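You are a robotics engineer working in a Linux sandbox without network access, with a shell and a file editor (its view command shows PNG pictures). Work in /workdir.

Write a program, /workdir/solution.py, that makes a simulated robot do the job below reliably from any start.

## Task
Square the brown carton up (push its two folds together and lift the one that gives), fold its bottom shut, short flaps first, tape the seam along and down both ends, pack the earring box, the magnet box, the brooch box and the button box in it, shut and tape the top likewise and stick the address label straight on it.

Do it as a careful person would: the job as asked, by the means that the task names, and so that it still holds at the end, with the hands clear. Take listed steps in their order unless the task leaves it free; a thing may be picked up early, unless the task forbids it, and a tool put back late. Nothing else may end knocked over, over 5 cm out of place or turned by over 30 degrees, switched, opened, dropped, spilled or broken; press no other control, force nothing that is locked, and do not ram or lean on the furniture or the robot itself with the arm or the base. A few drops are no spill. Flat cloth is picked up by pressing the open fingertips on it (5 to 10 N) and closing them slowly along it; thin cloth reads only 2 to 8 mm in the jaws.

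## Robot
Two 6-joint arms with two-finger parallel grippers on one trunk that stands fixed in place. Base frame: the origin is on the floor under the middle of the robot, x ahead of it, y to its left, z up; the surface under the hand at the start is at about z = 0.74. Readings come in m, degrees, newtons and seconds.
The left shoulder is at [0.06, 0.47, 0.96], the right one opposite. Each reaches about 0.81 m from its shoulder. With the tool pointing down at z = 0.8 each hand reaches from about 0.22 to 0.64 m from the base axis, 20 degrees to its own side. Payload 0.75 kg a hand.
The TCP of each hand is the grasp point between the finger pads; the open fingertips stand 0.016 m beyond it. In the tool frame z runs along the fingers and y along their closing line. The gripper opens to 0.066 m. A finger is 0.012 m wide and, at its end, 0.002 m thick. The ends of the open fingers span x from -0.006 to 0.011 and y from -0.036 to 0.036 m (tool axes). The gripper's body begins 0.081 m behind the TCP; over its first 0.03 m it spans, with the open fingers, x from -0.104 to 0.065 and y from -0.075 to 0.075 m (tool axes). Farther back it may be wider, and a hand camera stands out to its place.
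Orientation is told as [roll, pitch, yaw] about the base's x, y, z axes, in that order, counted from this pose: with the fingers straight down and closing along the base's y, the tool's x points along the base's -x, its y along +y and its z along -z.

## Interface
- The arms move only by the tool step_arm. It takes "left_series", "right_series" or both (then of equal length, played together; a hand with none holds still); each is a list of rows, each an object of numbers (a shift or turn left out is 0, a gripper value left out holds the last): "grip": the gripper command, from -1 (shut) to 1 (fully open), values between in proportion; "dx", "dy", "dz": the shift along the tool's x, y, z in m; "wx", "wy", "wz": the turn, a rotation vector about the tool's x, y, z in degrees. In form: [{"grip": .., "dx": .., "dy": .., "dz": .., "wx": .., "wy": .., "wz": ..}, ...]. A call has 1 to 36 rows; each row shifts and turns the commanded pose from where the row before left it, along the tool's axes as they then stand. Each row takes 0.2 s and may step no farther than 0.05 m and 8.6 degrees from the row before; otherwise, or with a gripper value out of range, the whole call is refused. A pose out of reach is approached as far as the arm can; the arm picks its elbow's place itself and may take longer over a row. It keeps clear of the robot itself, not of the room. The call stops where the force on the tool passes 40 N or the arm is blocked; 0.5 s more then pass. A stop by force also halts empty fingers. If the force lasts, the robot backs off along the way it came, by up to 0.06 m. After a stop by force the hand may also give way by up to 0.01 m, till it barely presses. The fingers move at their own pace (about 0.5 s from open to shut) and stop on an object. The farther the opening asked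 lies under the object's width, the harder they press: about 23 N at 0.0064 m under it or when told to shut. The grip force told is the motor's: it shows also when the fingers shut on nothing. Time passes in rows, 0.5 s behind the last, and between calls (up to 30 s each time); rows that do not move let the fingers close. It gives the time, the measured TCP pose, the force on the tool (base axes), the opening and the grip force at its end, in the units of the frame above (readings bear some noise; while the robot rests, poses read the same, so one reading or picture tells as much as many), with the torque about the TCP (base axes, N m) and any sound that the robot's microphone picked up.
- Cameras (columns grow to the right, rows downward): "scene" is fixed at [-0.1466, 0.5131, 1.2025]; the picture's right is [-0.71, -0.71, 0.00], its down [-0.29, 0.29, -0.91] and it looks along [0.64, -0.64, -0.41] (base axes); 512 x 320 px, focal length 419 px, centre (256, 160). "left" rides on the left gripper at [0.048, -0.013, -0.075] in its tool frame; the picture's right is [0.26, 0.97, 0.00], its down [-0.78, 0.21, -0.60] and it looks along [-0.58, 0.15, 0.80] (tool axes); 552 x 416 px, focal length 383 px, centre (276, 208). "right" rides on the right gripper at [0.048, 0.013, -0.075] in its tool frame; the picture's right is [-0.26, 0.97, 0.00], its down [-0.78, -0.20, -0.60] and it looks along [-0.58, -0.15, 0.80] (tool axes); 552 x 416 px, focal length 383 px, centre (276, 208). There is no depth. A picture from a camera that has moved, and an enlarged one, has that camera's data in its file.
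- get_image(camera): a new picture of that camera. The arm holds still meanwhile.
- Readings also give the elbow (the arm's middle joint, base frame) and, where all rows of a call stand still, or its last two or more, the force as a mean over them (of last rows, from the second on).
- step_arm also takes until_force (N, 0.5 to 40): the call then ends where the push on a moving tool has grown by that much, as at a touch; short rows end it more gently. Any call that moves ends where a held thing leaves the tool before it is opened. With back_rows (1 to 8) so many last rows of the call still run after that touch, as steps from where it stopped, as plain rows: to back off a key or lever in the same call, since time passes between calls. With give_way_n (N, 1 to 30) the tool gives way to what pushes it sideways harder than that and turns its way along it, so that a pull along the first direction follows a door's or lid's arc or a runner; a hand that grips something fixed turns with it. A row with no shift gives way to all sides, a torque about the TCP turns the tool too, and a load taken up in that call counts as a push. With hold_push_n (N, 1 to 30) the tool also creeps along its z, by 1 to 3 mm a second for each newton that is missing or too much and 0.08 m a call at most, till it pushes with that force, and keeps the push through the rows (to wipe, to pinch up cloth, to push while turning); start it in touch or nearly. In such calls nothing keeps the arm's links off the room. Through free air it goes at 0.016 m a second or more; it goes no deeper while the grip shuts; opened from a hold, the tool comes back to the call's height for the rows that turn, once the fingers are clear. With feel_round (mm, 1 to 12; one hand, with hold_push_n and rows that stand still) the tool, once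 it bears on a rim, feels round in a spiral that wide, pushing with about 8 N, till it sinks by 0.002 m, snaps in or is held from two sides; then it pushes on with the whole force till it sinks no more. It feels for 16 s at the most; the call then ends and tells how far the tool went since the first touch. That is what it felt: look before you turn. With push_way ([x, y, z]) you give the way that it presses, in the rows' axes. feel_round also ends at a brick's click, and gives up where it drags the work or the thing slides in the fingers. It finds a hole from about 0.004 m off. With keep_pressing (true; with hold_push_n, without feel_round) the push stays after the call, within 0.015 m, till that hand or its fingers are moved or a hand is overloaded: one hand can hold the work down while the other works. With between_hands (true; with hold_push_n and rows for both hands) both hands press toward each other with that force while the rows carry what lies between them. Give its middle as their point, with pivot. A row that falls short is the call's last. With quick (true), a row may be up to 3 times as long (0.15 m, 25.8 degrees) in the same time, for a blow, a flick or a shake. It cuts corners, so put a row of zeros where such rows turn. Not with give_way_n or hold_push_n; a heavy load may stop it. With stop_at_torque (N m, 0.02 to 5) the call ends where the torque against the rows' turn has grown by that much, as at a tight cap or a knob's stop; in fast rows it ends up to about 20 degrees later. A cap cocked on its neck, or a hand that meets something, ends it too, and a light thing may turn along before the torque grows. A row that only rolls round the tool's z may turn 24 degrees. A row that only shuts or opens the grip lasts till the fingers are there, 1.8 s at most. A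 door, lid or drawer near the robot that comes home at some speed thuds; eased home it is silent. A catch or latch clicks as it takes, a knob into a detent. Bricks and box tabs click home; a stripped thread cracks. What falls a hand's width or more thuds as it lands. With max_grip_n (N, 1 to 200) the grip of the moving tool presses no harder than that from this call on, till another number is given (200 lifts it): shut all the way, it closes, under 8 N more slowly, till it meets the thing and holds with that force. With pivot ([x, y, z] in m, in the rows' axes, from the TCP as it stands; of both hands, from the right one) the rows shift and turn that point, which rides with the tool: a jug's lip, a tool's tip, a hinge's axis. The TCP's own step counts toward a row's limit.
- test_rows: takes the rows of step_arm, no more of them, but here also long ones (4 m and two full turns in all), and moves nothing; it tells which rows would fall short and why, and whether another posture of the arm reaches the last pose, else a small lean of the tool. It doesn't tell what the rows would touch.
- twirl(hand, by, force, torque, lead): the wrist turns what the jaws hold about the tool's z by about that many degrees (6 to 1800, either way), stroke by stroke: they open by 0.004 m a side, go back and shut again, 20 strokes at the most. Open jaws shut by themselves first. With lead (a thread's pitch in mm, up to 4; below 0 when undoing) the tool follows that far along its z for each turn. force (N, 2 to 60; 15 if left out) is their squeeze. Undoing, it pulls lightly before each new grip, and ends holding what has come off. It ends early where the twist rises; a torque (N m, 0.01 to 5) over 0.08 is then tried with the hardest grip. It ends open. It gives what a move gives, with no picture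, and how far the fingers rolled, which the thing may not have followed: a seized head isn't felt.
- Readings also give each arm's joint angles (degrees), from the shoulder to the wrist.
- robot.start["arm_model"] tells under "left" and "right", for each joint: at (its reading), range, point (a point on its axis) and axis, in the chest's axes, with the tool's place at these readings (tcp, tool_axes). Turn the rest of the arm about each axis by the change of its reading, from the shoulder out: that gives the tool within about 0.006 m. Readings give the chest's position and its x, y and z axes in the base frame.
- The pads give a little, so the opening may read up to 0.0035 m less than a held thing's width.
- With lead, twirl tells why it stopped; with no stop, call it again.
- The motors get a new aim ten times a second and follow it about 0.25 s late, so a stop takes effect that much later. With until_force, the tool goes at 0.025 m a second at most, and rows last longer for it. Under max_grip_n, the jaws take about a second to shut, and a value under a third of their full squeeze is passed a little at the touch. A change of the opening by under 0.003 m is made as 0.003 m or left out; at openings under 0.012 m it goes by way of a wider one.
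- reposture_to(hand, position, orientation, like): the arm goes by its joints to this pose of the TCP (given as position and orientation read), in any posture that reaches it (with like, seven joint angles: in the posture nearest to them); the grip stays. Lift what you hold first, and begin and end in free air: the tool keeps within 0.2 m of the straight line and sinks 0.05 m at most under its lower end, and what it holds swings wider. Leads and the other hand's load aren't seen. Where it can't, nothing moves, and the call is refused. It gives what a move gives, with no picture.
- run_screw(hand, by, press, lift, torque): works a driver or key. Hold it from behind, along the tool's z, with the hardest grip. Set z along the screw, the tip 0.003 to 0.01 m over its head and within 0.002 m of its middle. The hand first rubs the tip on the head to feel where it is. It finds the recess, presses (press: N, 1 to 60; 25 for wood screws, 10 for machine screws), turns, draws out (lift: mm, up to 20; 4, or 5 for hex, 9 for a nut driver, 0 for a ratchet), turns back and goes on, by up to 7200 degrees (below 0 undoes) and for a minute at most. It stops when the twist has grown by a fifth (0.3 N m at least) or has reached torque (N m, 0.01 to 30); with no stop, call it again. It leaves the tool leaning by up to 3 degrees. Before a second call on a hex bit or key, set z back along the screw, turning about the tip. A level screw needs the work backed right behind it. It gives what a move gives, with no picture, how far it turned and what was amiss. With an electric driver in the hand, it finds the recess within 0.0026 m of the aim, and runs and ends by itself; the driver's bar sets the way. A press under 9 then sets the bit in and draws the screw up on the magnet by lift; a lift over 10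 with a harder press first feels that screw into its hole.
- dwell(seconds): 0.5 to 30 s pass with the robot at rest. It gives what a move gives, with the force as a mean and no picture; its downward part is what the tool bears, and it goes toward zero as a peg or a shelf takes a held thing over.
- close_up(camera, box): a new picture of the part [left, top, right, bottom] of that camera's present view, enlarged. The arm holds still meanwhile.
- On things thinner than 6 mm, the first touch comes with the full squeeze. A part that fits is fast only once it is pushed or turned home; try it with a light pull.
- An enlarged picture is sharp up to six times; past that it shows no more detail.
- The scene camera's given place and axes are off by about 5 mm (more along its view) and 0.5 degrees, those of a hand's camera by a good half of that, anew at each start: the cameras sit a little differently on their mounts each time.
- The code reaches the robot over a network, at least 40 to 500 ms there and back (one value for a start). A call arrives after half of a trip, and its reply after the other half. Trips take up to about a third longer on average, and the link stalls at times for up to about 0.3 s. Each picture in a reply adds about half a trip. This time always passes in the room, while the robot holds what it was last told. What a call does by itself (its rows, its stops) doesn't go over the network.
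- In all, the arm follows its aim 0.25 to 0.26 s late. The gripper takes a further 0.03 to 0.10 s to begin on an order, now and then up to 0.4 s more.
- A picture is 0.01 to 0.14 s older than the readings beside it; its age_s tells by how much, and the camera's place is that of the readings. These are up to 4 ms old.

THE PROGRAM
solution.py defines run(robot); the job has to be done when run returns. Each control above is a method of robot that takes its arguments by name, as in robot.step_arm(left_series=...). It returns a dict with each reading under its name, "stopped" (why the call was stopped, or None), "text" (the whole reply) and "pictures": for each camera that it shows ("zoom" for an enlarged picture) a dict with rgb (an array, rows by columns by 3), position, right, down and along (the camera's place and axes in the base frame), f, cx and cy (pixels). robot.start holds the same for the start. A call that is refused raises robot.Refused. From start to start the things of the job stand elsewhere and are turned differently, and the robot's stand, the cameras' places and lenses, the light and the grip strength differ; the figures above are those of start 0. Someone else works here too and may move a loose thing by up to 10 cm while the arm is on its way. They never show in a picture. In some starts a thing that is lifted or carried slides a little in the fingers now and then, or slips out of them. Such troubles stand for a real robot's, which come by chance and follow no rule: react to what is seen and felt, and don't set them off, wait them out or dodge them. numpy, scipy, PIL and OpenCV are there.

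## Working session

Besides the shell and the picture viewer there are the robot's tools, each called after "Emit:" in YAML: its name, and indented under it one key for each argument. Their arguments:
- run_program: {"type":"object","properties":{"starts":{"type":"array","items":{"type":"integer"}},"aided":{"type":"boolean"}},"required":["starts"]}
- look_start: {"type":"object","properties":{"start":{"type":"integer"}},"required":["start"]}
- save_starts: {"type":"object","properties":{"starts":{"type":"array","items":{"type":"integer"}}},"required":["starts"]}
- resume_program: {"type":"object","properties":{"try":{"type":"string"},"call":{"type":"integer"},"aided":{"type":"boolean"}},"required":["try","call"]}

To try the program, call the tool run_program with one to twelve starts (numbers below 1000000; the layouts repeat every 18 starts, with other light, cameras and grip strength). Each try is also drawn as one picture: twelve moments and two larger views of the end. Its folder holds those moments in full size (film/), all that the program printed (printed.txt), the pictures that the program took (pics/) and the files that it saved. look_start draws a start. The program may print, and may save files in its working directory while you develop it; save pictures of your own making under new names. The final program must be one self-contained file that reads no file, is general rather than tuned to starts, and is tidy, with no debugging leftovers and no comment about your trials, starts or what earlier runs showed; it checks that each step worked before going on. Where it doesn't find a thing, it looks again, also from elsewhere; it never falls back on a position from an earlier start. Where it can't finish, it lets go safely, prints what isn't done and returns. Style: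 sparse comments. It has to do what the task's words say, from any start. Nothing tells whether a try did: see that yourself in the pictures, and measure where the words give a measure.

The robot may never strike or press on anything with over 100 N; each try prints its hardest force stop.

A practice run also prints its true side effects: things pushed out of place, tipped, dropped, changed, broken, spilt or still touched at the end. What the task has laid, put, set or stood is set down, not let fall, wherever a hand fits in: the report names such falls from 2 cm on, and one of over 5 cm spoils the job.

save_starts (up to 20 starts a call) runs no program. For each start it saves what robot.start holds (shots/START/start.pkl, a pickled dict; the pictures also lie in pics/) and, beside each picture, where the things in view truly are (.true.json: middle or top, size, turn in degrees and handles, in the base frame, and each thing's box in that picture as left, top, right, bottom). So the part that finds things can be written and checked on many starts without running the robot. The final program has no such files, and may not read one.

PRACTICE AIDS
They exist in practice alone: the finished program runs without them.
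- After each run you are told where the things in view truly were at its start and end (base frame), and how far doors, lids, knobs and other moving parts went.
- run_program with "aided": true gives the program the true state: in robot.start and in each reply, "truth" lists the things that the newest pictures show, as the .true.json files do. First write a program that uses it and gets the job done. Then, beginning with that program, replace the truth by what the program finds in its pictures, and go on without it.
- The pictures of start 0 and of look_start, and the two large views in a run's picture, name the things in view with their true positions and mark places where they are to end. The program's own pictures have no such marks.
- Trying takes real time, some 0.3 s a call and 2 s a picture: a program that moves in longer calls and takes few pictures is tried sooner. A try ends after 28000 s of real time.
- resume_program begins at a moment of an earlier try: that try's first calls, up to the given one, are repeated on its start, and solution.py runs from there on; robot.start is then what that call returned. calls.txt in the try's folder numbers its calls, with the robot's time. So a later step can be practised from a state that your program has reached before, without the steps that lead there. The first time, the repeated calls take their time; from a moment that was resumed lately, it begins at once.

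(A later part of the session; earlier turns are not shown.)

```bash
cd /workdir; cat dev/h.py; cat dev/x.py; cat dev/dry; cat dev/sv; cat dev/L
```

```text
import sys, os, pickle, json, time, builtins, subprocess
sys.dont_write_bytecode = True
import glob, types
m = types.ModuleType('m'); sys.modules['m'] = m
_src = ''.join(open(f).read() for f in sorted(glob.glob('/workdir/src/*.py')))
import linecache; linecache.cache['m.py'] = (len(_src), None, _src.splitlines(True), 'm.py')
exec(compile(_src, 'm.py', 'exec'), m.__dict__)
from m import *
np.set_printoptions(precision=4, suppress=True, linewidth=200)
INRUN = '/runs/' in os.getcwd()
_log = open('log.txt', 'w') if INRUN else None
def print(*a, **k): builtins.print(*a, **k, file=_log, flush=True)
m.print = print
_call = Rig.call
def call(s, name, **k):
    r = _call(s, name, **k); s.n = getattr(s, 'n', 0) + 1; note(s, r)
    if r.get('stopped'): print('   STOP', s.n, r['stopped'][:150])
    extra = [l for l in r['text'].split('\n') if not l.startswith(('clock', 'left_', 'right_', 'left joints', 'right joints', 'chest', 'stops so far', 'taken', 'stopped')) and 'times; it has' not in l]
    if extra: print('   TEXT', s.n, extra)
    return r
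Rig.call = call
_look = Rig.look
def look(s, name, box=None):
    v = _look(s, name, box); v.truth = {k: t for k, t in s.truth.items() if t['n'] == s.n}; v.n = s.n
    if INRUN:
        os.makedirs('v', exist_ok=True); pickle.dump(v, open(f'v/{s.n:03d}_{name}.pkl', 'wb'))
    return v
Rig.look = look
def note(s, r):
    if not hasattr(s, 'truth'): s.truth = {}
    for t in r.get('truth') or []: s.truth[t['name'].replace('brown carton ', '')] = dict(t, n=getattr(s, 'n', 0))
def show(s, *hs):
    for h in hs or HANDS:
        a = s.arms[h]; T = a.now
        print(f"#{s.n} {h[0]} {np.round(T.p, 3)} err {np.round((T.p - a.goal.p) * 1000, 1)} {np.round(rotvec(T.R @ a.goal.R.T), 1)} F {np.round(a.force)} gap {a.gap} q {np.round(a.read_q).astype(int)}")
def state(s, tag=''):
    T = s.truth; c = T.get('brown carton')
    out = f"   {tag}#{s.n} carton {c['centre']} yaw {c['yaw']} tilt {c['tilt']}{'' if c['n'] == s.n else ' OLD'} " if c else f'   {tag}'
    for n, t in sorted(T.items(), key=lambda kv: kv[0].split()[1:] + kv[0].split()[:1]):
        if 'now' in t and t['n'] == s.n: out += ''.join(w[0] for w in n.split()[:2]) + f"={t['now']:.0f} "
    print(out)
def zoom_at(s, p, half):
    c = s.scene; u, v = c.project(p); r = c.f * half / ((p - c.pose.p) @ c.pose.R[:, 2])
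    return s.look('scene', [max(0, u - 1.6 * r), max(0, v - r), min(512, u + 1.6 * r), min(320, v + r)])
class Stub: pass
def mark(s, name, **extra):
    rb = s.robot; s.robot = Stub(); s.robot.start = getattr(s, 'start0', None)
    s.extra = dict(getattr(s, 'extra', {}), **extra)
    pickle.dump(s, open(f'/workdir/ck/{name}.pkl', 'wb')); pickle.dump(s, open(f'ck_{name}.pkl', 'wb')); s.robot = rb
    print('MARK', name, 'call', s.n, os.path.basename(os.getcwd()))
def begin(robot, name=None):
    if name:
        s = pickle.load(open(name if '/' in name else f'/workdir/ck/{name}.pkl', 'rb')); s.robot = robot
    else:
        s = Rig(robot); s.n = 0; s.start0 = robot.start; s.extra = {}; note(s, robot.start)
    return s
def fresh():
    st = pickle.load(open('/workdir/shots/0/start.pkl', 'rb')); rb = Stub(); rb.start = st
    return Rig(rb)
def last(k=1): return subprocess.getoutput(f'/workdir/dev/L {k}')
def views(run=None):
    run = run or last()
    if '/' not in run: run = '/workdir/runs/' + run
    return {int(os.path.basename(f).split('_')[0]): pickle.load(open(f, 'rb')) for f in sorted(glob.glob(run + '/v/*.pkl'))}
def sheet(ims, cols=3, scale=1.0, out='/workdir/tmp/m.png', labels=None):
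    from PIL import Image, ImageDraw
    L = []
    for i, a in enumerate(ims):
        lab = labels[i] if labels else ''
        if hasattr(a, 'rgb'): lab = lab or f'{getattr(a, "n", "")} {getattr(a, "name", "")}'; a = a.rgb
        im = Image.fromarray(a).convert('RGB'); im = im.resize((int(im.width * scale), int(im.height * scale)), Image.LANCZOS)
        ImageDraw.Draw(im).text((3, 3), lab, fill=(255, 255, 0)); L.append(im)
    w = max(i.width for i in L); rows = [L[i:i + cols] for i in range(0, len(L), cols)]; hs = [max(i.height for i in r) for r in rows]
    W = Image.new('RGB', (w * min(cols, len(L)), sum(hs)))
    for j, r in enumerate(rows):
        for i, im in enumerate(r): W.paste(im, (i * w, sum(hs[:j])))
    W.save(out)
def up(v, k):
    w = Stub(); w.rgb = cv2.resize(cv2.convertScaleAbs(v.rgb, alpha=1.25), None, fx=k, fy=k, interpolation=cv2.INTER_CUBIC); w.v = v; w.k = k; w.n = getattr(v, 'n', ''); w.name = getattr(v, 'name', '')
    return w
def line(w, P, col=(255, 0, 0), closed=False):
    P = np.asarray(P)
    if (((P - w.v.pose.p) @ w.v.pose.R[:, 2]) < 0.005).any(): return
    uv = (w.v.project(P) + 0.5) * w.k - 0.5
    cv2.polylines(w.rgb, [np.round(np.clip(uv, -9000, 9000) * 16).astype(np.int32)], closed, col, 1, cv2.LINE_AA, 4)
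def cuboid(w, T, lo, hi, col=(255, 0, 0)):
    for z in (lo[2], hi[2]): line(w, T @ np.array([[lo[0], lo[1], z], [hi[0], lo[1], z], [hi[0], hi[1], z], [lo[0], hi[1], z]]), col, True)
    for x in (lo[0], hi[0]):
        for y in (lo[1], hi[1]): line(w, T @ np.array([[x, y, lo[2]], [x, y, hi[2]]]), col)
def tpose(t): return Pose(t['centre'], turn(Z * t['yaw']))
def cam_mount(g, hand):
    a0 = Pose(g.start0[hand + '_position'], rpy(*g.start0[hand + '_orientation']))
    return a0.inv @ Camera(g.start0['pictures'][hand]).pose @ g.arms[hand].mount
def shot(g, hand, p, half):
    a = g.arms[hand]; v = Camera(g.start0['pictures'][hand]); v.pose = a.now @ cam_mount(g, hand)
    c = v.project(p); r = v.f * half / norm(p - v.pose.p)
    return g.look(hand, [max(0, c[0] - 1.33 * r), max(0, c[1] - r), min(552, c[0] + 1.33 * r), min(416, c[1] + r)])
def gaze(g, hand, R, at, dist):
    """tool pose with axes R whose camera sees `at` between the fingertips"""
    M = cam_mount(g, hand); d = unit(vec(-0.012, 0, 0.016) - M.p)
    return Pose(at - R @ (M.p + d * dist), R)
def rect(v, T, z, x0, x1, y0, y1, res=0.0005, grid=0.02):
    xs = np.arange(x0, x1, res); ys = np.arange(y1, y0, -res)
    P = np.stack([*np.meshgrid(xs, ys), np.full((len(ys), len(xs)), z)], -1)
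    uv = v.project(T @ P).astype(np.float32)
    im = cv2.remap(cv2.convertScaleAbs(v.rgb, alpha=1.25), uv[..., 0], uv[..., 1], cv2.INTER_LINEAR)
    if grid:
        for x in np.arange(np.ceil(x0 / grid), x1 / grid) * grid:
            c = int(round((x - x0) / res)); im[::3, min(c, im.shape[1] - 1)] = (0, 255, 255); cv2.putText(im, f'{x*1000:.0f}', (c + 1, 9), 0, 0.3, (255, 255, 0))
        for y in np.arange(np.ceil(y0 / grid), y1 / grid) * grid:
            c = int(round((y1 - y) / res)); im[min(c, im.shape[0] - 1), ::3] = (0, 255, 255); cv2.putText(im, f'{y*1000:.0f}', (0, c - 1), 0, 0.3, (255, 255, 0))
    return im
DRY = bool(os.environ.get('DRY'))
if DRY:
    _play = Rig.play
    def play(s, tracks, **k):
        for h, t in tracks.items():
            a = s.arms[h]; Q = np.array([a.q] + t); mg = [a.margin(q) for q in Q]; i = int(np.argmin(mg))
            jump = np.abs(np.diff(Q, axis=0)).max()
            flag = mg[i] < 3 or jump > 14 or np.abs(Q[:, 4]).min() < 8
            if flag or os.environ['DRY'] == '2': builtins.print(f"#{s.n + 1} {h[0]} n={len(t)} end {np.round(Q[-1]).astype(int)} margin {mg[i]:.0f} at {np.round(Q[i]).astype(int)} jump {jump:.0f} q5min {np.abs(Q[:, 4]).min():.0f} {'<<<' if flag else ''}")
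        return _play(s, tracks, **k)
    Rig.play = play
    def call(s, name, **k):
        s.n += 1
        for a in s.arms.values(): a.read_q = a.q - a.offset; a.read = a.forward(a.read_q)
        return dict(s.reading, stopped=None, text='', pictures={n: s.start0['pictures'][k.get('camera', 'scene')] for n in ('left', 'right', 'scene', 'zoom')})
    Rig.call = call
    _rep = Rig.reposture
    def mark(s, name, **k): pass
    def show(*a): pass
    def state(*a): pass
from h import *
def clasp(B, w, squeeze, tau=35, half=0.1085):
    """hands on the two end walls of box frame B (x = long axis, left hand at -x)"""
    u = B.R[:, 0]; t = np.radians(tau); out = {}
    for h, s in (('left', 1), ('right', -1)):
        z = s * u * np.cos(t) + w * np.sin(t); x = w * np.cos(t) - s * u * np.sin(t)
        R = np.stack([x, np.cross(z, x), z], 1)
        out[h] = Pose(B.p - s * u * (half - squeeze) - R @ vec(-0.003, 0, 0.016), R)
    return out
def carry(g, path, w, sq=0.005, tau=35, peek=None):
    B = path[0]; far = clasp(B, w, -0.03, tau); on = clasp(B, w, sq, tau)
    enter(g, **{h: [far[h] + Z * 0.12, far[h]] + [P @ B.inv @ on[h] for P in path] for h in HANDS})
    g.move(**far, grip=1, rest=1); g.settle(*HANDS)
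    g.move(**on, step=0.008, rest=1); show(g)
    rel = {h: B.inv @ on[h] for h in HANDS}
    for to in path[1:]:
        n = max(1, int(max(B.apart(to)[0] / 0.02, B.apart(to)[1] / 5)))
        g.move(**{h: [B.toward(to, (k + 1) / n) @ rel[h] for k in range(n)] for h in HANDS}, step=0.02, rest=1); B = to
        if peek: peek(B)
    off = {h: B @ path[0].inv @ far[h] for h in HANDS}
    g.move(**off, step=0.008); g.move(**{h: off[h] + Z * 0.1 + B.R[:, 0] * (-0.02 if h == 'left' else 0.02) for h in HANDS})
def branch(arm, poses):
    best = None
    for flip in (0, 1):
        q = arm.inverse(poses[0], vec(0, 0, 0, 0, 90, 0)); q[3:] = wrap(q[3:])
        if flip: q[3:] = wrap(q[3:] + 180); q[4] = -wrap(q[4] - 180)
        first, worst, at = q, 99, poses[0]
        for to in poses:
            n = max(1, int(max(at.apart(to)[0] / 0.02, at.apart(to)[1] / 5)))
            for k in range(n):
                q = arm.inverse(at.toward(to, (k + 1) / n), q); worst = min(worst, arm.margin(q), abs(q[4]) + 0)
            at = to
        if best is None or worst > best[0]: best = worst, first
    return best
def enter(g, **ways):
    for h, poses in ways.items():
        m_, q = branch(g.arms[h], poses); print('enter', h, round(m_), np.round(q))
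        if q[4] * g.arms[h].q[4] < 0: g.reposture(h, q)
        else: g.swing(**{h: q})
ROLLER = vec(0.134, -0.056, 0)
HOLD = Pose((-0.053, -0.017, -0.005), turn(Y * -39) @ DOWN)
def use(p, E, d):
    a = np.radians(E); x = -d * np.cos(a) - Z * np.sin(a); z = np.cross(Z, d); R = np.stack([x, np.cross(z, x), z], 1)
    return Pose(p - R @ ROLLER, R) @ HOLD
def gun(g, tag=''):
    t = g.truth['red tape gun']; G = g.right.now @ HOLD.inv
    print('  ', tag, t['centre'], t['yaw'], t['tilt'], t['handles'], 'pred', G.p, G @ vec(-0.094, -0.017, 0), 'roller', G @ ROLLER, [k for k in g.truth if 'tape' in k and 'gun' not in k])
#!/bin/bash
cd /workdir/tmp; DRY=${1:-1} python3 -B -c "
import runpy; runpy.run_path('/workdir/solution.py')['run'](None); print('dry ok')" 2>&1 | tail -${2:-25} | cut -c1-220
#!/usr/bin/env python3
# sv [-r run] [-c cols] [-s scale] [n ...]   sheet of saved views (default last 6)
import sys; sys.path.insert(0,'/workdir/dev')
from h import *
a=sys.argv[1:];o={'-r':None,'-c':3,'-s':0.9}
while a and a[0] in o: o[a[0]]=a[1];a=a[2:]
V=views(o['-r']);ks=sorted(V)
sel=ks[int(a[0]):] if a and a[0][0]=='-' else ([int(x) for x in a] or ks[-6:])
print(ks[-30:]);sheet([V[k] for k in sel],int(o['-c']),float(o['-s']))
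#!/bin/bash
# last run dir
ls -d /workdir/runs/* | sort -t/ -k4 -n | tail -${1:-1} | head -1
```

```bash
cd /workdir; cat runs/036_start1/solution.py; cat runs/036_start1/log.txt; ls runs/036_start1
```

```text
import sys; sys.path.insert(0, '/workdir/dev')
from x import *
def run(robot):
    g = begin(robot, 'short1')
    B = Pose((0.401, -0.024, 0.915), turn(Z * -86)); u, v = B.R[:, 0], B.R[:, 1]
    def peek(tag=''): show(g); zoom_at(g, B.p, 0.2); state(g, tag)
    def F(h, a, off=0.002):
        s = 1 if h == 'left' else -1; f = np.radians(a); r = np.interp(a, (0, 30, 90), (0.06, 0.055, 0.044))
        R = B.R @ turn(Y * -s * 38) @ turn(Z * (0 if s > 0 else 180)) @ DOWN
        p = vec(-s * 0.055, s * (0.0765 - r * np.sin(f) + off * np.cos(f) - 0.033), r * np.cos(f) + off * np.sin(f))
        return Pose(B @ p - R @ vec(0.009, 0, 0.016), R)
    g.move(**{h: g.arms[h].goal + Z * 0.09 + u * (-0.04 if h == 'left' else 0.04) for h in HANDS})
    enter(g, **{h: [F(h, 0, off=0.02) + Z * 0.07, F(h, 0), F(h, 90)] for h in HANDS})
    g.move(**{h: F(h, 0, off=0.02) + Z * 0.04 for h in HANDS}, grip=1, rest=2)
    g.move(**{h: F(h, 0, off=0.02) for h in HANDS}, rest=1); g.settle(*HANDS)
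    at = 0
    for top in (20, 45, 70, 90):
        g.move(**{h: [F(h, a) for a in np.linspace(at, top, 4)] for h in HANDS}, step=0.008, rest=1); peek(f'held {top}'); at = top
    g.move(**{h: F(h, 90, -0.006) for h in HANDS}, rest=1); peek('press')
    mark(g, 'long0')
    g.move(right=[F('right', 90, 0.03), F('right', 90, 0.1) + u * 0.15]); peek('alone')
    G = Pose((0.496, -0.439, 0.772), turn(Z * 8)); T = G @ Pose((-0.047, -0.017, -0.005), DOWN)
    enter(g, right=[T + Z * 0.2, T])
    g.move(right=T + Z * 0.04, rest=1, grip=0.5); g.settle('right'); g.move(right=T, rest=1)
    g.grip('right', 0, rest=4)
    g.move(right=T + Z * 0.03, step=0.01); g.move(right=T + Z * 0.22, step=0.02, rest=2)
    U = use(B @ vec(0.17, 0, -0.045), 100, -u)
    U0 = use(B @ vec(0.25, 0, -0.03), 100, -u); m_, q = branch(g.right, [U0, U, use(B @ vec(0, 0, 0.015), 80, -u)])
    print(m_, q, [np.round(g.right.forward(p) @ HOLD.inv @ ROLLER, 2) for p in np.linspace(g.right.q, q, 6)])
    g.swing(right=q, pace=5)
    g.move(right=U, step=0.02, twist=5, rest=2); g.settle('right'); peek('gun'); gun(g)
    mark(g, 'tape0')
enter left 31 [-38.  30.  55. -29.  70.  51.]
enter right 45 [ 42.   6.  90.  33.  63. -62.]
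#159 l [0.432 0.041 0.985] err [ 9.3  5.4 -1.8] [ 0.1 -0.7  0.8] F [17. -8.  2.] gap 0.0659 q [-39  25  78 -36  54  58]
#159 r [ 0.374 -0.082  0.994] err [-5.   1.   6.4] [0.5 0.1 0.1] F [-14.  -8.   1.] gap 0.0659 q [ 38  14  93  42  54 -71]
   held 20#160 carton [0.326, -0.027, 0.864] yaw -84.0 tilt 90 bb=9 fb=12 lb=104 rb=104 bt=0 lt=1 bw=93 lw=87 rw=87 
#161 l [0.418 0.041 0.982] err [13.3  7.  10.5] [-1. -2.  1.] F [16. -5.  8.] gap 0.0659 q [-40  22  84 -37  50  60]
#161 r [ 0.394 -0.079  0.982] err [-3.1  3.2 10.7] [ 0.9 -0.3 -0.1] F [-11.  -8.   4.] gap 0.0659 q [ 37  17  90  43  54 -73]
   held 45#162 carton [0.322, -0.027, 0.864] yaw -83.0 tilt 90 bb=18 fb=38 lb=104 rb=104 lt=1 rt=-0 bw=93 lw=87 rw=87 
#163 l [0.418 0.04  0.974] err [21.3  6.3 22.5] [-2.3 -4.3  1.6] F [18. -4. 19.] gap 0.0659 q [-40  21  87 -39  45  63]
#163 r [ 0.401 -0.078  0.975] err [-4.6  3.8 24. ] [ 2.1 -1.2  0.2] F [-7. -6. 19.] gap 0.0644 q [ 36  18  91  45  52 -76]
   held 70#164 carton [0.322, -0.027, 0.864] yaw -83.0 tilt 90 bb=22 fb=47 lb=104 rb=104 lt=1 rt=-0 bw=93 lw=87 rw=87 
#165 l [0.409 0.038 0.947] err [12.3  4.5 12. ] [-1.3 -2.2  1.2] F [10. -2. 10.] gap 0.0659 q [-41  23  89 -41  43  64]
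#165 r [ 0.403 -0.078  0.948] err [-3.   3.5 12.4] [ 1.4 -0.5  0.2] F [-2. -1.  9.] gap 0.0655 q [ 36  21  92  46  50 -78]
   held 90#166 carton [0.31, -0.046, 0.864] yaw -74.0 tilt 90 bb=11 fb=77 lb=104 rb=104 lt=1 rt=-0 bw=93 lw=87 rw=87 
#167 l [0.406 0.038 0.934] err [9.8 4.9 7. ] [-0.7 -1.4  0.8] F [ 8. -1.  9.] gap 0.0659 q [-41  24  90 -41  43  65]
#167 r [ 0.403 -0.079  0.937] err [-2.1  2.5  9.8] [ 1.1 -0.2  0. ] F [-1. -1.  8.] gap 0.0659 q [ 36  22  93  47  49 -79]
   press#168 carton [0.307, -0.052, 0.864] yaw -72.0 tilt 90 bb=8 fb=88 lb=104 rb=104 bt=-3 lt=1 rt=-0 bw=93 lw=87 rw=87 
MARK long0 call 168 036_start1
#169 l [0.397 0.034 0.927] err [0.9 0.1 0.1] [-0.2 -0.4  0.3] F [-2.  2.  3.] gap 0.0655 q [-42  25  90 -41  43  64]
#169 r [ 0.416 -0.231  1.033] err [ 0.2  0.6 -0.2] [ 0.1 -0.1  0. ] F [12.  4.  1.] gap 0.0655 q [ 17   6  96  43  71 -85]
   alone#170 carton [0.313, -0.08, 0.864] yaw -63.0 tilt 90 bb=8 fb=46 lb=100 rb=95 bt=-1 lt=1 bw=92 lw=88 rw=88 
enter right 38 [ 1.  8. 97.  0. 74. -7.]
26.035360474581978 [  23.5422  -21.9142  126.261   -20.9545   26.0354 -141.018 ] [array([ 0.6 , -0.48,  0.87]), array([ 0.61, -0.38,  0.91]), array([ 0.57, -0.3 ,  0.92]), array([ 0.51, -0.25,  0.92]), array([ 0.45, -0.25,  0.9 ]), array([ 0.42, -0.27,  0.88])]
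#181 l [0.397 0.034 0.926] err [ 0.8  0.4 -1.1] [-0.  -0.3  0.2] F [-0.  2.  5.] gap 0.0655 q [-42  25  90 -41  43  64]
#181 r [ 0.423 -0.263  1.047] err [ 0.4  0.8 -0.8] [-0.4  0.1 -0.1] F [10.  8. -2.] gap 0.0218 q [  39  -13  122  -41   30 -107]
   gun#182 carton [0.312, -0.08, 0.864] yaw -63.0 tilt 90 bb=8 fb=46 lb=102 rb=95 bt=-1 lt=1 bw=93 lw=87 
    [0.423, -0.267, 0.99] 98.0 89 [[0.424, -0.265, 1.085]] pred [ 0.4187 -0.2714  0.9915] [ 0.4187 -0.2703  1.087 ] roller [ 0.4132 -0.1941  0.8687] []
MARK tape0 call 182 036_start1
calls.txt
ck_long0.pkl
ck_tape0.pkl
film
film.png
log.txt
pics
printed.txt
solution.py
v
```

```bash
cd /workdir; dev/sv -r 036_start1 -c 3 -s 0.9 160 162 164 166 168 170; cat src/20_calib.py; cat runs/035_start1/solution.py
```

```text
[160, 162, 164, 166, 168, 170, 182]


# ---------------------------------------------------------------- calibration

def features(view):
    grey = cv2.cvtColor(view.rgb, cv2.COLOR_RGB2GRAY)
    grey = cv2.convertScaleAbs(grey, alpha=200.0 / max(np.percentile(grey, 98), 20))
    points, marks = cv2.SIFT_create(1500, contrastThreshold=0.012).detectAndCompute(grey, view.clear.astype(np.uint8))
    if marks is None:
        return np.zeros((0, 2)), np.zeros((0, 128), np.float32)
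    return np.array([k.pt for k in points]) - 0.25, np.sqrt(marks / (marks.sum(1, keepdims=True) + 1e-9))


def link_features(views, found, slack):
    """Tracks of features that look alike and whose rays meet within slack (radians)."""
    rays = [v.rays(f[0]) for v, f in zip(views, found)]
    rays = [r / np.linalg.norm(r, axis=1, keepdims=True) for r in rays]
    links = []
    for i, a in enumerate(views):
        for j, b in enumerate(views[:i]):
            base = b.pose.p - a.pose.p
            if min(len(rays[i]), len(rays[j])) < 2 or norm(base) < 0.01:
                continue
            cost = 2 - 2 * found[i][1] @ found[j][1].T
            planes = np.cross(base, rays[i])
            planes /= np.linalg.norm(planes, axis=1, keepdims=True)
            cost[np.abs(planes @ rays[j].T) > slack] = 4
            best = cost.argmin(1)
            two = np.partition(cost, 1, axis=1)
            own = np.arange(len(best))
            good = (two[:, 0] < 0.55 * np.minimum(two[:, 1], 0.45)) & (cost.argmin(0)[best] == own)
            own, best = own[good], best[good]
            if slack > 0.02:
                if len(own) < 10:
                    continue
                flat = lambda v, px: (px - v.centre) / v.f
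                kept = cv2.findEssentialMat(flat(a, found[i][0][own]), flat(b, found[j][0][best]), np.eye(3),
                                            cv2.RANSAC, 0.999, 1.2 / a.f)[1]
                if kept is None or kept.sum() < 10:
                    continue
                own, best = own[kept[:, 0] > 0], best[kept[:, 0] > 0]
            links += [((i, int(m)), (j, int(n))) for m, n in zip(own, best)]
    groups = {}
    for a, b in links:
        ga, gb = groups.setdefault(a, {a[0]: a[1]}), groups.setdefault(b, {b[0]: b[1]})
        if ga is not gb and not ga.keys() & gb.keys():
            ga.update(gb)
            groups.update({item: ga for item in gb.items()})
    points, sightings = [], []
    for group in {id(g): g for g in groups.values()}.values():
        across = [np.eye(3) - np.outer(rays[i][k], rays[i][k]) for i, k in group.items()]
        if np.linalg.eigvalsh(sum(across))[0] < 0.01:
            continue
        p = np.linalg.solve(sum(across), sum(Q @ views[i].pose.p for Q, i in zip(across, group)))
        if TABLE - 0.08 < p[2] < 1.1 and 0.2 < p[0] < 1.0:
            sightings += [(i, len(points), *found[i][0][k]) for i, k in group.items()]
            points.append(p)
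    return np.array(points), np.array(sightings)


def adjust(rig, views, points, sightings, blur):
    """Bundle adjustment of the joint offsets, the camera mounts and the scene camera."""
    which, point, pixels = sightings[:, 0].astype(int), sightings[:, 1].astype(int), sightings[:, 2:]
    focal = np.array([v.f for v in views])[which, None]
    centre = np.array([v.centre for v in views])[which]
    spread = np.r_[np.tile([1.0, 1.0, 1.0, 3.0, 3.0, 4.0] + [0.004] * 3 + [0.25] * 3, 2), [0.007] * 3, [0.5] * 3]
    scene_told = Camera(rig.robot.start['pictures']['scene']).pose

    def state():
        parts = [np.r_[a.offset, a.mount.p, rotvec(a.mount.R)] for a in rig.arms.values()]
        d = scene_told.inv @ rig.scene.pose
        return np.r_[parts[0], parts[1], d.p, rotvec(d.R)]

    def apply(x):
        for arm, v in zip(rig.arms.values(), x[:24].reshape(2, 12)):
            arm.offset, arm.mount = v[:6].copy(), Pose(v[6:9], turn(v[9:]))
        rig.scene.pose = scene_told @ Pose(x[24:27], turn(x[27:]))
        for v in views:
            v.pose = rig.scene.pose if v.name == 'scene' else rig.arms[v.name].true_camera(v.told, v.read_q)

    x = state()
    for step in range(24):
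        apply(x)
        moves = np.zeros((len(views), 6, 30))
        for v, m in zip(views, moves):
            first = {'left': 6, 'right': 18, 'scene': 24}[v.name]
            m[:3, first:first + 3], m[3:, first + 3:first + 6] = v.pose.R, np.radians(v.pose.R)
            if v.name != 'scene':
                arm = rig.arms[v.name]
                _, directions, pivots = arm.chain(v.read_q + arm.offset)
                m[:, first - 6:first] = np.radians(np.c_[np.cross(directions, v.pose.p - pivots), directions].T)
        R = np.array([v.pose.R for v in views])[which]
        d = points[point] - np.array([v.pose.p for v in views])[which]
        local = np.einsum('nji,nj->ni', R, d)
        depth = np.maximum(local[:, 2:], 0.02)
        error = centre + focal * local[:, :2] / depth - pixels
        miss = np.linalg.norm(error, axis=1)
        scale = max(0.6, blur * 0.75 ** step)
        weight = (local[:, 2] > 0.03) / (1 + (miss / scale / 2) ** 2) / scale
        lens = np.zeros((len(d), 2, 3))
        lens[:, 0, 0] = lens[:, 1, 1] = 1
        lens[:, :, 2] = -local[:, :2] / depth
        by_point = np.einsum('nij,nkj->nik', lens * (focal / depth * weight[:, None])[:, :, None], R)
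        by_rig = np.concatenate([-by_point, np.cross(by_point, d[:, None, :])], 2) @ moves[which]
        V = np.tile(np.eye(3) * 100.0, (len(points), 1, 1))
        W, g = np.zeros((len(points), 30, 3)), np.zeros((len(points), 3))
        r = error * weight[:, None]
        np.add.at(V, point, by_point.transpose(0, 2, 1) @ by_point)
        np.add.at(W, point, by_rig.transpose(0, 2, 1) @ by_point)
        np.add.at(g, point, np.einsum('nij,ni->nj', by_point, r))
        Vi = np.linalg.inv(V)
        J = by_rig.reshape(-1, 30)
        trust = 0.25
        H = trust * (J.T @ J - np.einsum('pik,pjk->ij', W @ Vi, W)) + np.diag(spread ** -2.0)
        b = trust * (J.T @ r.ravel() - np.einsum('pik,pk->i', W @ Vi, g)) + x / spread ** 2
        dx = -np.linalg.solve(H, b)
        points = points - np.einsum('pij,pj->pi', Vi, g + dx @ W)
        x = x + dx
    apply(x)
    return points, miss, np.linalg.inv(H)


def calibrate(rig, views):
    """Returns the landmarks, how many sightings agree per view, and the uncertainty."""
    found = [features(v) for v in views]
    for slack, blur in ((0.17, 25.0), (0.012, 3.0), (0.005, 1.0)):
        points, sightings = link_features(views, found, slack)
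        if len(points) < 30:
            raise Trouble('too little is seen to calibrate the arms')
        points, miss, covariance = adjust(rig, views, points, sightings, blur)
    good = sightings[miss < 1.2].astype(int)
    for arm in rig.arms.values():
        arm.rebase()
    return points[np.bincount(good[:, 1], minlength=len(points)) >= 3], np.bincount(good[:, 0], minlength=len(views)), covariance


SURVEY = {
    'left': [(-61, -18, 122, 22, 26, -78), (-60, -20, 142, 44, 29, -71), (-29, 29, 57, -16, 93, 16),
             (-27, 39, 61, -40, 102, 28), (-1, 31, 76, -54, 108, 58), (10, 11, 122, -57, 77, 19),
             (-39, -12, 125, -71, 22, -26), (-47, -7, 130, -17, 22, 39), (4, -18, 152, -77, 49, 75)],
    'right': [(24, 25, 75, 39, 87, 20), (-9, 16, 86, 63, 102, 3), (-44, -27, 119, 44, 80, -61),
              (-34, -16, 128, 38, 83, -90), (24, -33, 151, 73, 23, -38), (51, 7, 93, 5, 71, -30),
              (46, 7, 75, -18, 97, -38), (60, 16, 59, -18, 108, 41), (67, -23, 126, -45, 38, 125)]}


def survey(rig):
    """Looks over the table from many postures and calibrates on what is seen."""
    for hand, arm in rig.arms.items():
        rig.reposture(hand, arm.inverse(Pose((0.33, 0.2 * arm.side, 1.07), DOWN), vec(0, 0, 90, 0, 90, 0)))
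    views = []
    for left, right in zip(SURVEY['left'], SURVEY['right']):
        rig.swing(left=vec(*left), right=vec(*right), rest=2)
        views += [rig.look(h) for h in HANDS]
    views.append(rig.look('scene'))
    return views, calibrate(rig, views)
import sys; sys.path.insert(0, '/workdir/dev')
from x import *
def run(robot):
    g = begin(robot, 'short0')
    B = Pose((0.4035, -0.027, 0.911), turn(Z * -85)); u, v = B.R[:, 0], B.R[:, 1]
    def peek(tag=''): show(g); zoom_at(g, B.p, 0.2); state(g, tag)
    def S(h, a, r=0.04, off=0.004):
        s = 1 if h == 'left' else -1; t = np.interp(a, (90, 135, 170), (30, 15, -3)); f = np.radians(a)
        R = B.R @ turn(Y * -s * t) @ turn(X * 15) @ turn(Z * 90) @ DOWN
        p = vec(-s * (0.1065 - r * np.sin(f) + off * np.cos(f)), 0.025, r * np.cos(f) + off * np.sin(f))
        return Pose(B @ p - R @ vec(0.003, 0, 0.016), R)
    g.move(**{h: S(h, 60, off=0.02) for h in HANDS}, rest=1); g.settle(*HANDS)
    for top, wait in ((140, 0), (140, 0), (140, 20), (155, 0), (170, 0), (170, 20)):
        g.move(**{h: [S(h, a) for a in np.linspace(70, top, 10)] for h in HANDS}, step=0.012, rest=1)
        if wait: g.call('dwell', seconds=wait)
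        peek(f'held {top} {wait}')
        g.move(**{h: [S(h, a, off=0.006) for a in np.linspace(top, 60, 8)] for h in HANDS}, step=0.015, rest=1); zoom_at(g, B.p, 0.2); state(g, 'free')
    g.call('dwell', seconds=20); peek('later')
    mark(g, 'short1')
```

View /workdir/tmp/m.png

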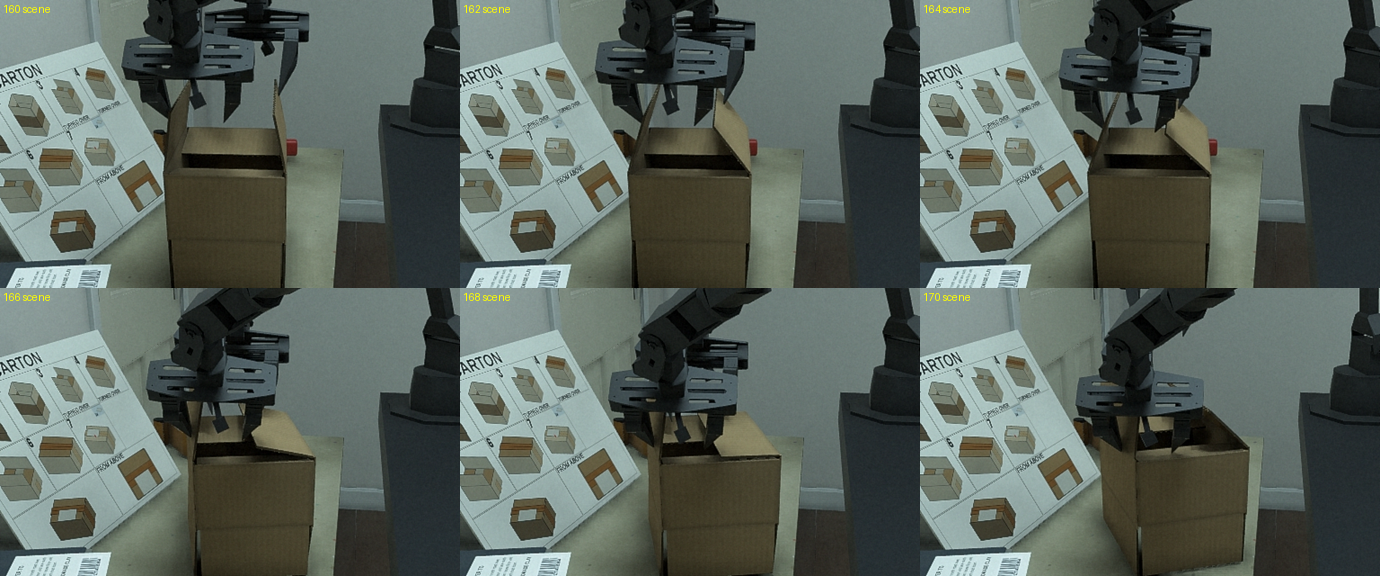

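```bash
cd /workdir; for r in 023 024 025 026; do ls -d runs/${r}_*; ls runs/${r}_*/v | tr '\n' ' '; echo; done; cat runs/026_start1/solution.py; cat runs/026_start1/log.txt | cut -c1-200; ls pics tmp | head -80
```

```text
runs/023_start1
033_right.pkl 035_right.pkl 037_right.pkl 039_right.pkl 041_right.pkl 043_right.pkl 
runs/024_start1
037_right.pkl 039_right.pkl 041_right.pkl 043_right.pkl 044_scene.pkl 
runs/025_start1
049_left.pkl 051_left.pkl 053_left.pkl 055_left.pkl 057_left.pkl 059_left.pkl 061_left.pkl 
runs/026_start1
052_scene.pkl 059_scene.pkl 065_scene.pkl 073_scene.pkl 
import sys; sys.path.insert(0, '/workdir/dev')
from h import *
ROLLER = vec(0.134, -0.056, 0)
def gun(g, tag=''):
    t = g.truth['red tape gun']; G = g.right.now @ HOLD.inv
    print('  ', tag, t['centre'], t['yaw'], t['tilt'], t['foot_top_z'], t['handles'], 'pred', G.p, G @ vec(-0.094, -0.017, 0), 'roller', G @ ROLLER, [k for k in g.truth if 'tape' in k], g.truth['brown carton']['centre'])
HOLD = Pose((-0.053, -0.017, -0.005), turn(Y * -39) @ DOWN)
def use(p, E, d):
    a = np.radians(E); x = -d * np.cos(a) - Z * np.sin(a); z = np.cross(Z, d); R = np.stack([x, np.cross(z, x), z], 1)
    return Pose(p - R @ ROLLER, R) @ HOLD
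def see(g, p):
    show(g, 'right'); zoom_at(g, p, 0.1); gun(g)
def run(robot):
    g = begin(robot, 'gun0')
    g.move(left=Pose((0.3, 0.4, 1.15), DOWN))
    for E, x0, x1 in ((45, 0.53, 0.45), (20, 0.55, 0.5), (100, 0.46, 0.38), (130, 0.38, 0.32), (140, 0.32, 0.38)):
        p = vec(x0, -0.18, 0.753 + 0.013); e = vec(x1, -0.18, 0.753 + 0.013)
        print('E', E)
        g.move(right=use(p + Z * 0.05, E, -X), step=0.02, twist=5, rest=2); g.settle('right')
        g.move(right=use(p - Z * 0.015, E, -X), step=0.008, rest=6); show(g, 'right')
        g.move(right=use(e - Z * 0.015, E, -X), step=0.008, rest=2); see(g, vec(0.45, -0.18, 0.78))
        g.move(right=use(e + Z * 0.05, E, -X), step=0.008, rest=2)
    see(g, vec(0.45, -0.18, 0.78))
E 45
#50 r [ 0.426 -0.174  0.917] err [0.6 1.1 6.1] [ 0.2 -0.8  0.3] F [1. 1. 2.] gap 0.0218 q [ 26  13 129 126  35 -16]
#51 r [ 0.347 -0.174  0.915] err [1.6 0.7 3.9] [ 0.3 -0.6  0.3] F [ 10.   4. -12.] gap 0.0218 q [ 34   4 144 143  35 -28]
    [0.397, -0.176, 0.889] -2.0 89 [0.736, 1.041] [[0.318, -0.174, 0.942]] pred [ 0.3967 -0.179   0.8897] [ 0.3177 -0.1796  0.9433] roller [ 0.4531 -0.1779  0.7559] ['red tape gun'] [0.384, -0.006, 0.
E 20
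#57 r [ 0.386 -0.177  0.852] err [-1.8 -2.   0.7] [0.1 0.2 0. ] F [-4. -4.  4.] gap 0.0218 q [ 33  30 141 163  67 -69]
#58 r [ 0.336 -0.175  0.851] err [-2.1  0.2 -0.4] [-0.1 -0.2  0.4] F [  5.   2. -16.] gap 0.0218 q [ 40  29 149 172  74 -72]
    [0.391, -0.177, 0.848] -1.0 89 [0.736, 0.959] [[0.297, -0.175, 0.863]] pred [ 0.3912 -0.1794  0.8492] [ 0.297  -0.1801  0.8651] roller [ 0.4982 -0.1788  0.751 ] ['red tape gun'] [0.384, -0.006, 0.
E 100
#63 r [ 0.532 -0.172  0.938] err [1.5 3.1 9.2] [ 0.9  0.3 -0.7] F [5. 0. 7.] gap 0.0218 q [15 38 73 60 70 93]
#64 r [ 0.456 -0.173  0.937] err [4.8 2.3 8.8] [ 1.   0.4 -1.2] F [12.  3.  3.] gap 0.0218 q [18 24 96 64 62 86]
    [0.466, -0.174, 0.881] -175.0 89 [0.718, 1.044] [[0.467, -0.172, 0.976]] pred [ 0.4627 -0.1769  0.8819] [ 0.463  -0.1786  0.9774] roller [ 0.3834 -0.173   0.7603] ['red tape gun'] [0.346, 0.004, 0
E 130
#71 r [ 0.532 -0.175  0.881] err [ 2.4  0.2 11.8] [ 0.4 -0.4 -0.8] F [-0.  0.  4.] gap 0.0218 q [ 13  57  52  63  90 116]
#72 r [ 0.476 -0.175  0.881] err [ 5.6 -0.  11.8] [ 1.  -0.4 -1.2] F [17.  2. -1.] gap 0.0218 q [ 15  45  76  64  82 106]
    [0.459, -0.176, 0.828] -179.0 89 [0.67, 0.986] [[0.506, -0.175, 0.911]] pred [ 0.4549 -0.1787  0.8292] [ 0.5017 -0.1811  0.9125] roller [ 0.3263 -0.1748  0.7617] ['red tape gun'] [0.319, 0.016, 0.
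E 140
#79 r [ 0.495 -0.172  0.87 ] err [ 6.4  2.6 28.7] [ 2.   1.3 -1.7] F [-8. -4. 20.] gap 0.0222 q [ 14  55  63  67  92 117]
pics:

tmp:
ba_009_start12.pkl
ba_009_start7.pkl
m.png
s0.png
scenes0.png
scenes1.png
scenes2.png
```

```bash
cd /workdir; dev/sv -r 023_start1 -c 3 -s 0.9 33 35 37 39 41 43; cp tmp/m.png tmp/m1.png; dev/sv -r 025_start1 -c 3 -s 0.9 49 51 53 55 57 59; cat runs/025_start1/solution.py | tail -22
```

```text
[33, 35, 37, 39, 41, 43]
[49, 51, 53, 55, 57, 59, 61]
ROLLER = vec(0.134, -0.056, 0)
def gun(g, tag=''):
    t = g.truth['red tape gun']; G = g.right.now @ HOLD.inv
    print('  ', tag, t['centre'], t['yaw'], t['tilt'], t['foot_top_z'], t['handles'], 'pred', G.p, G @ vec(-0.094, -0.017, 0), 'roller', G @ ROLLER, [k for k in g.truth if 'tape' in k], g.truth['brown carton']['centre'])
HOLD = Pose((-0.047, -0.017, -0.005), turn(Y * -39) @ DOWN)
def use(p, E, d):
    a = np.radians(E); x = -d * np.cos(a) - Z * np.sin(a); z = np.cross(Z, d); R = np.stack([x, np.cross(z, x), z], 1)
    return Pose(p - R @ ROLLER, R) @ HOLD
def see(g, p):
    show(g, 'right'); shot(g, 'left', p, 0.1); gun(g)
def run(robot):
    g = begin(robot, 'gun0')
    p = vec(0.5, -0.18, 0.747 + 0.013)
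    g.move(left=gaze(g, 'left', axes(vec(0.3, -0.8, -0.6), vec(1, 0.3, 0)), vec(0.45, -0.18, 0.78), 0.3), right=use(p + Z * 0.06, 70, -X), step=0.02, twist=5, rest=2)
    g.settle('right'); see(g, p + Z * 0.03)
    g.move(right=use(p + Z * 0.005, 70, -X), step=0.01, rest=2); see(g, p)
    g.move(right=use(p - Z * 0.005, 70, -X), step=0.003, rest=2); see(g, p)
    mark(g, 'gun1')
    for k in range(1, 4):
        g.move(right=use(p - Z * 0.005 - X * 0.04 * k, 70, -X), step=0.008, rest=2); see(g, p - X * 0.02 * k)
    mark(g, 'gun2')
    g.move(right=use(p + Z * 0.04 - X * 0.12, 70, -X), step=0.008, rest=2); see(g, p - X * 0.06)
```

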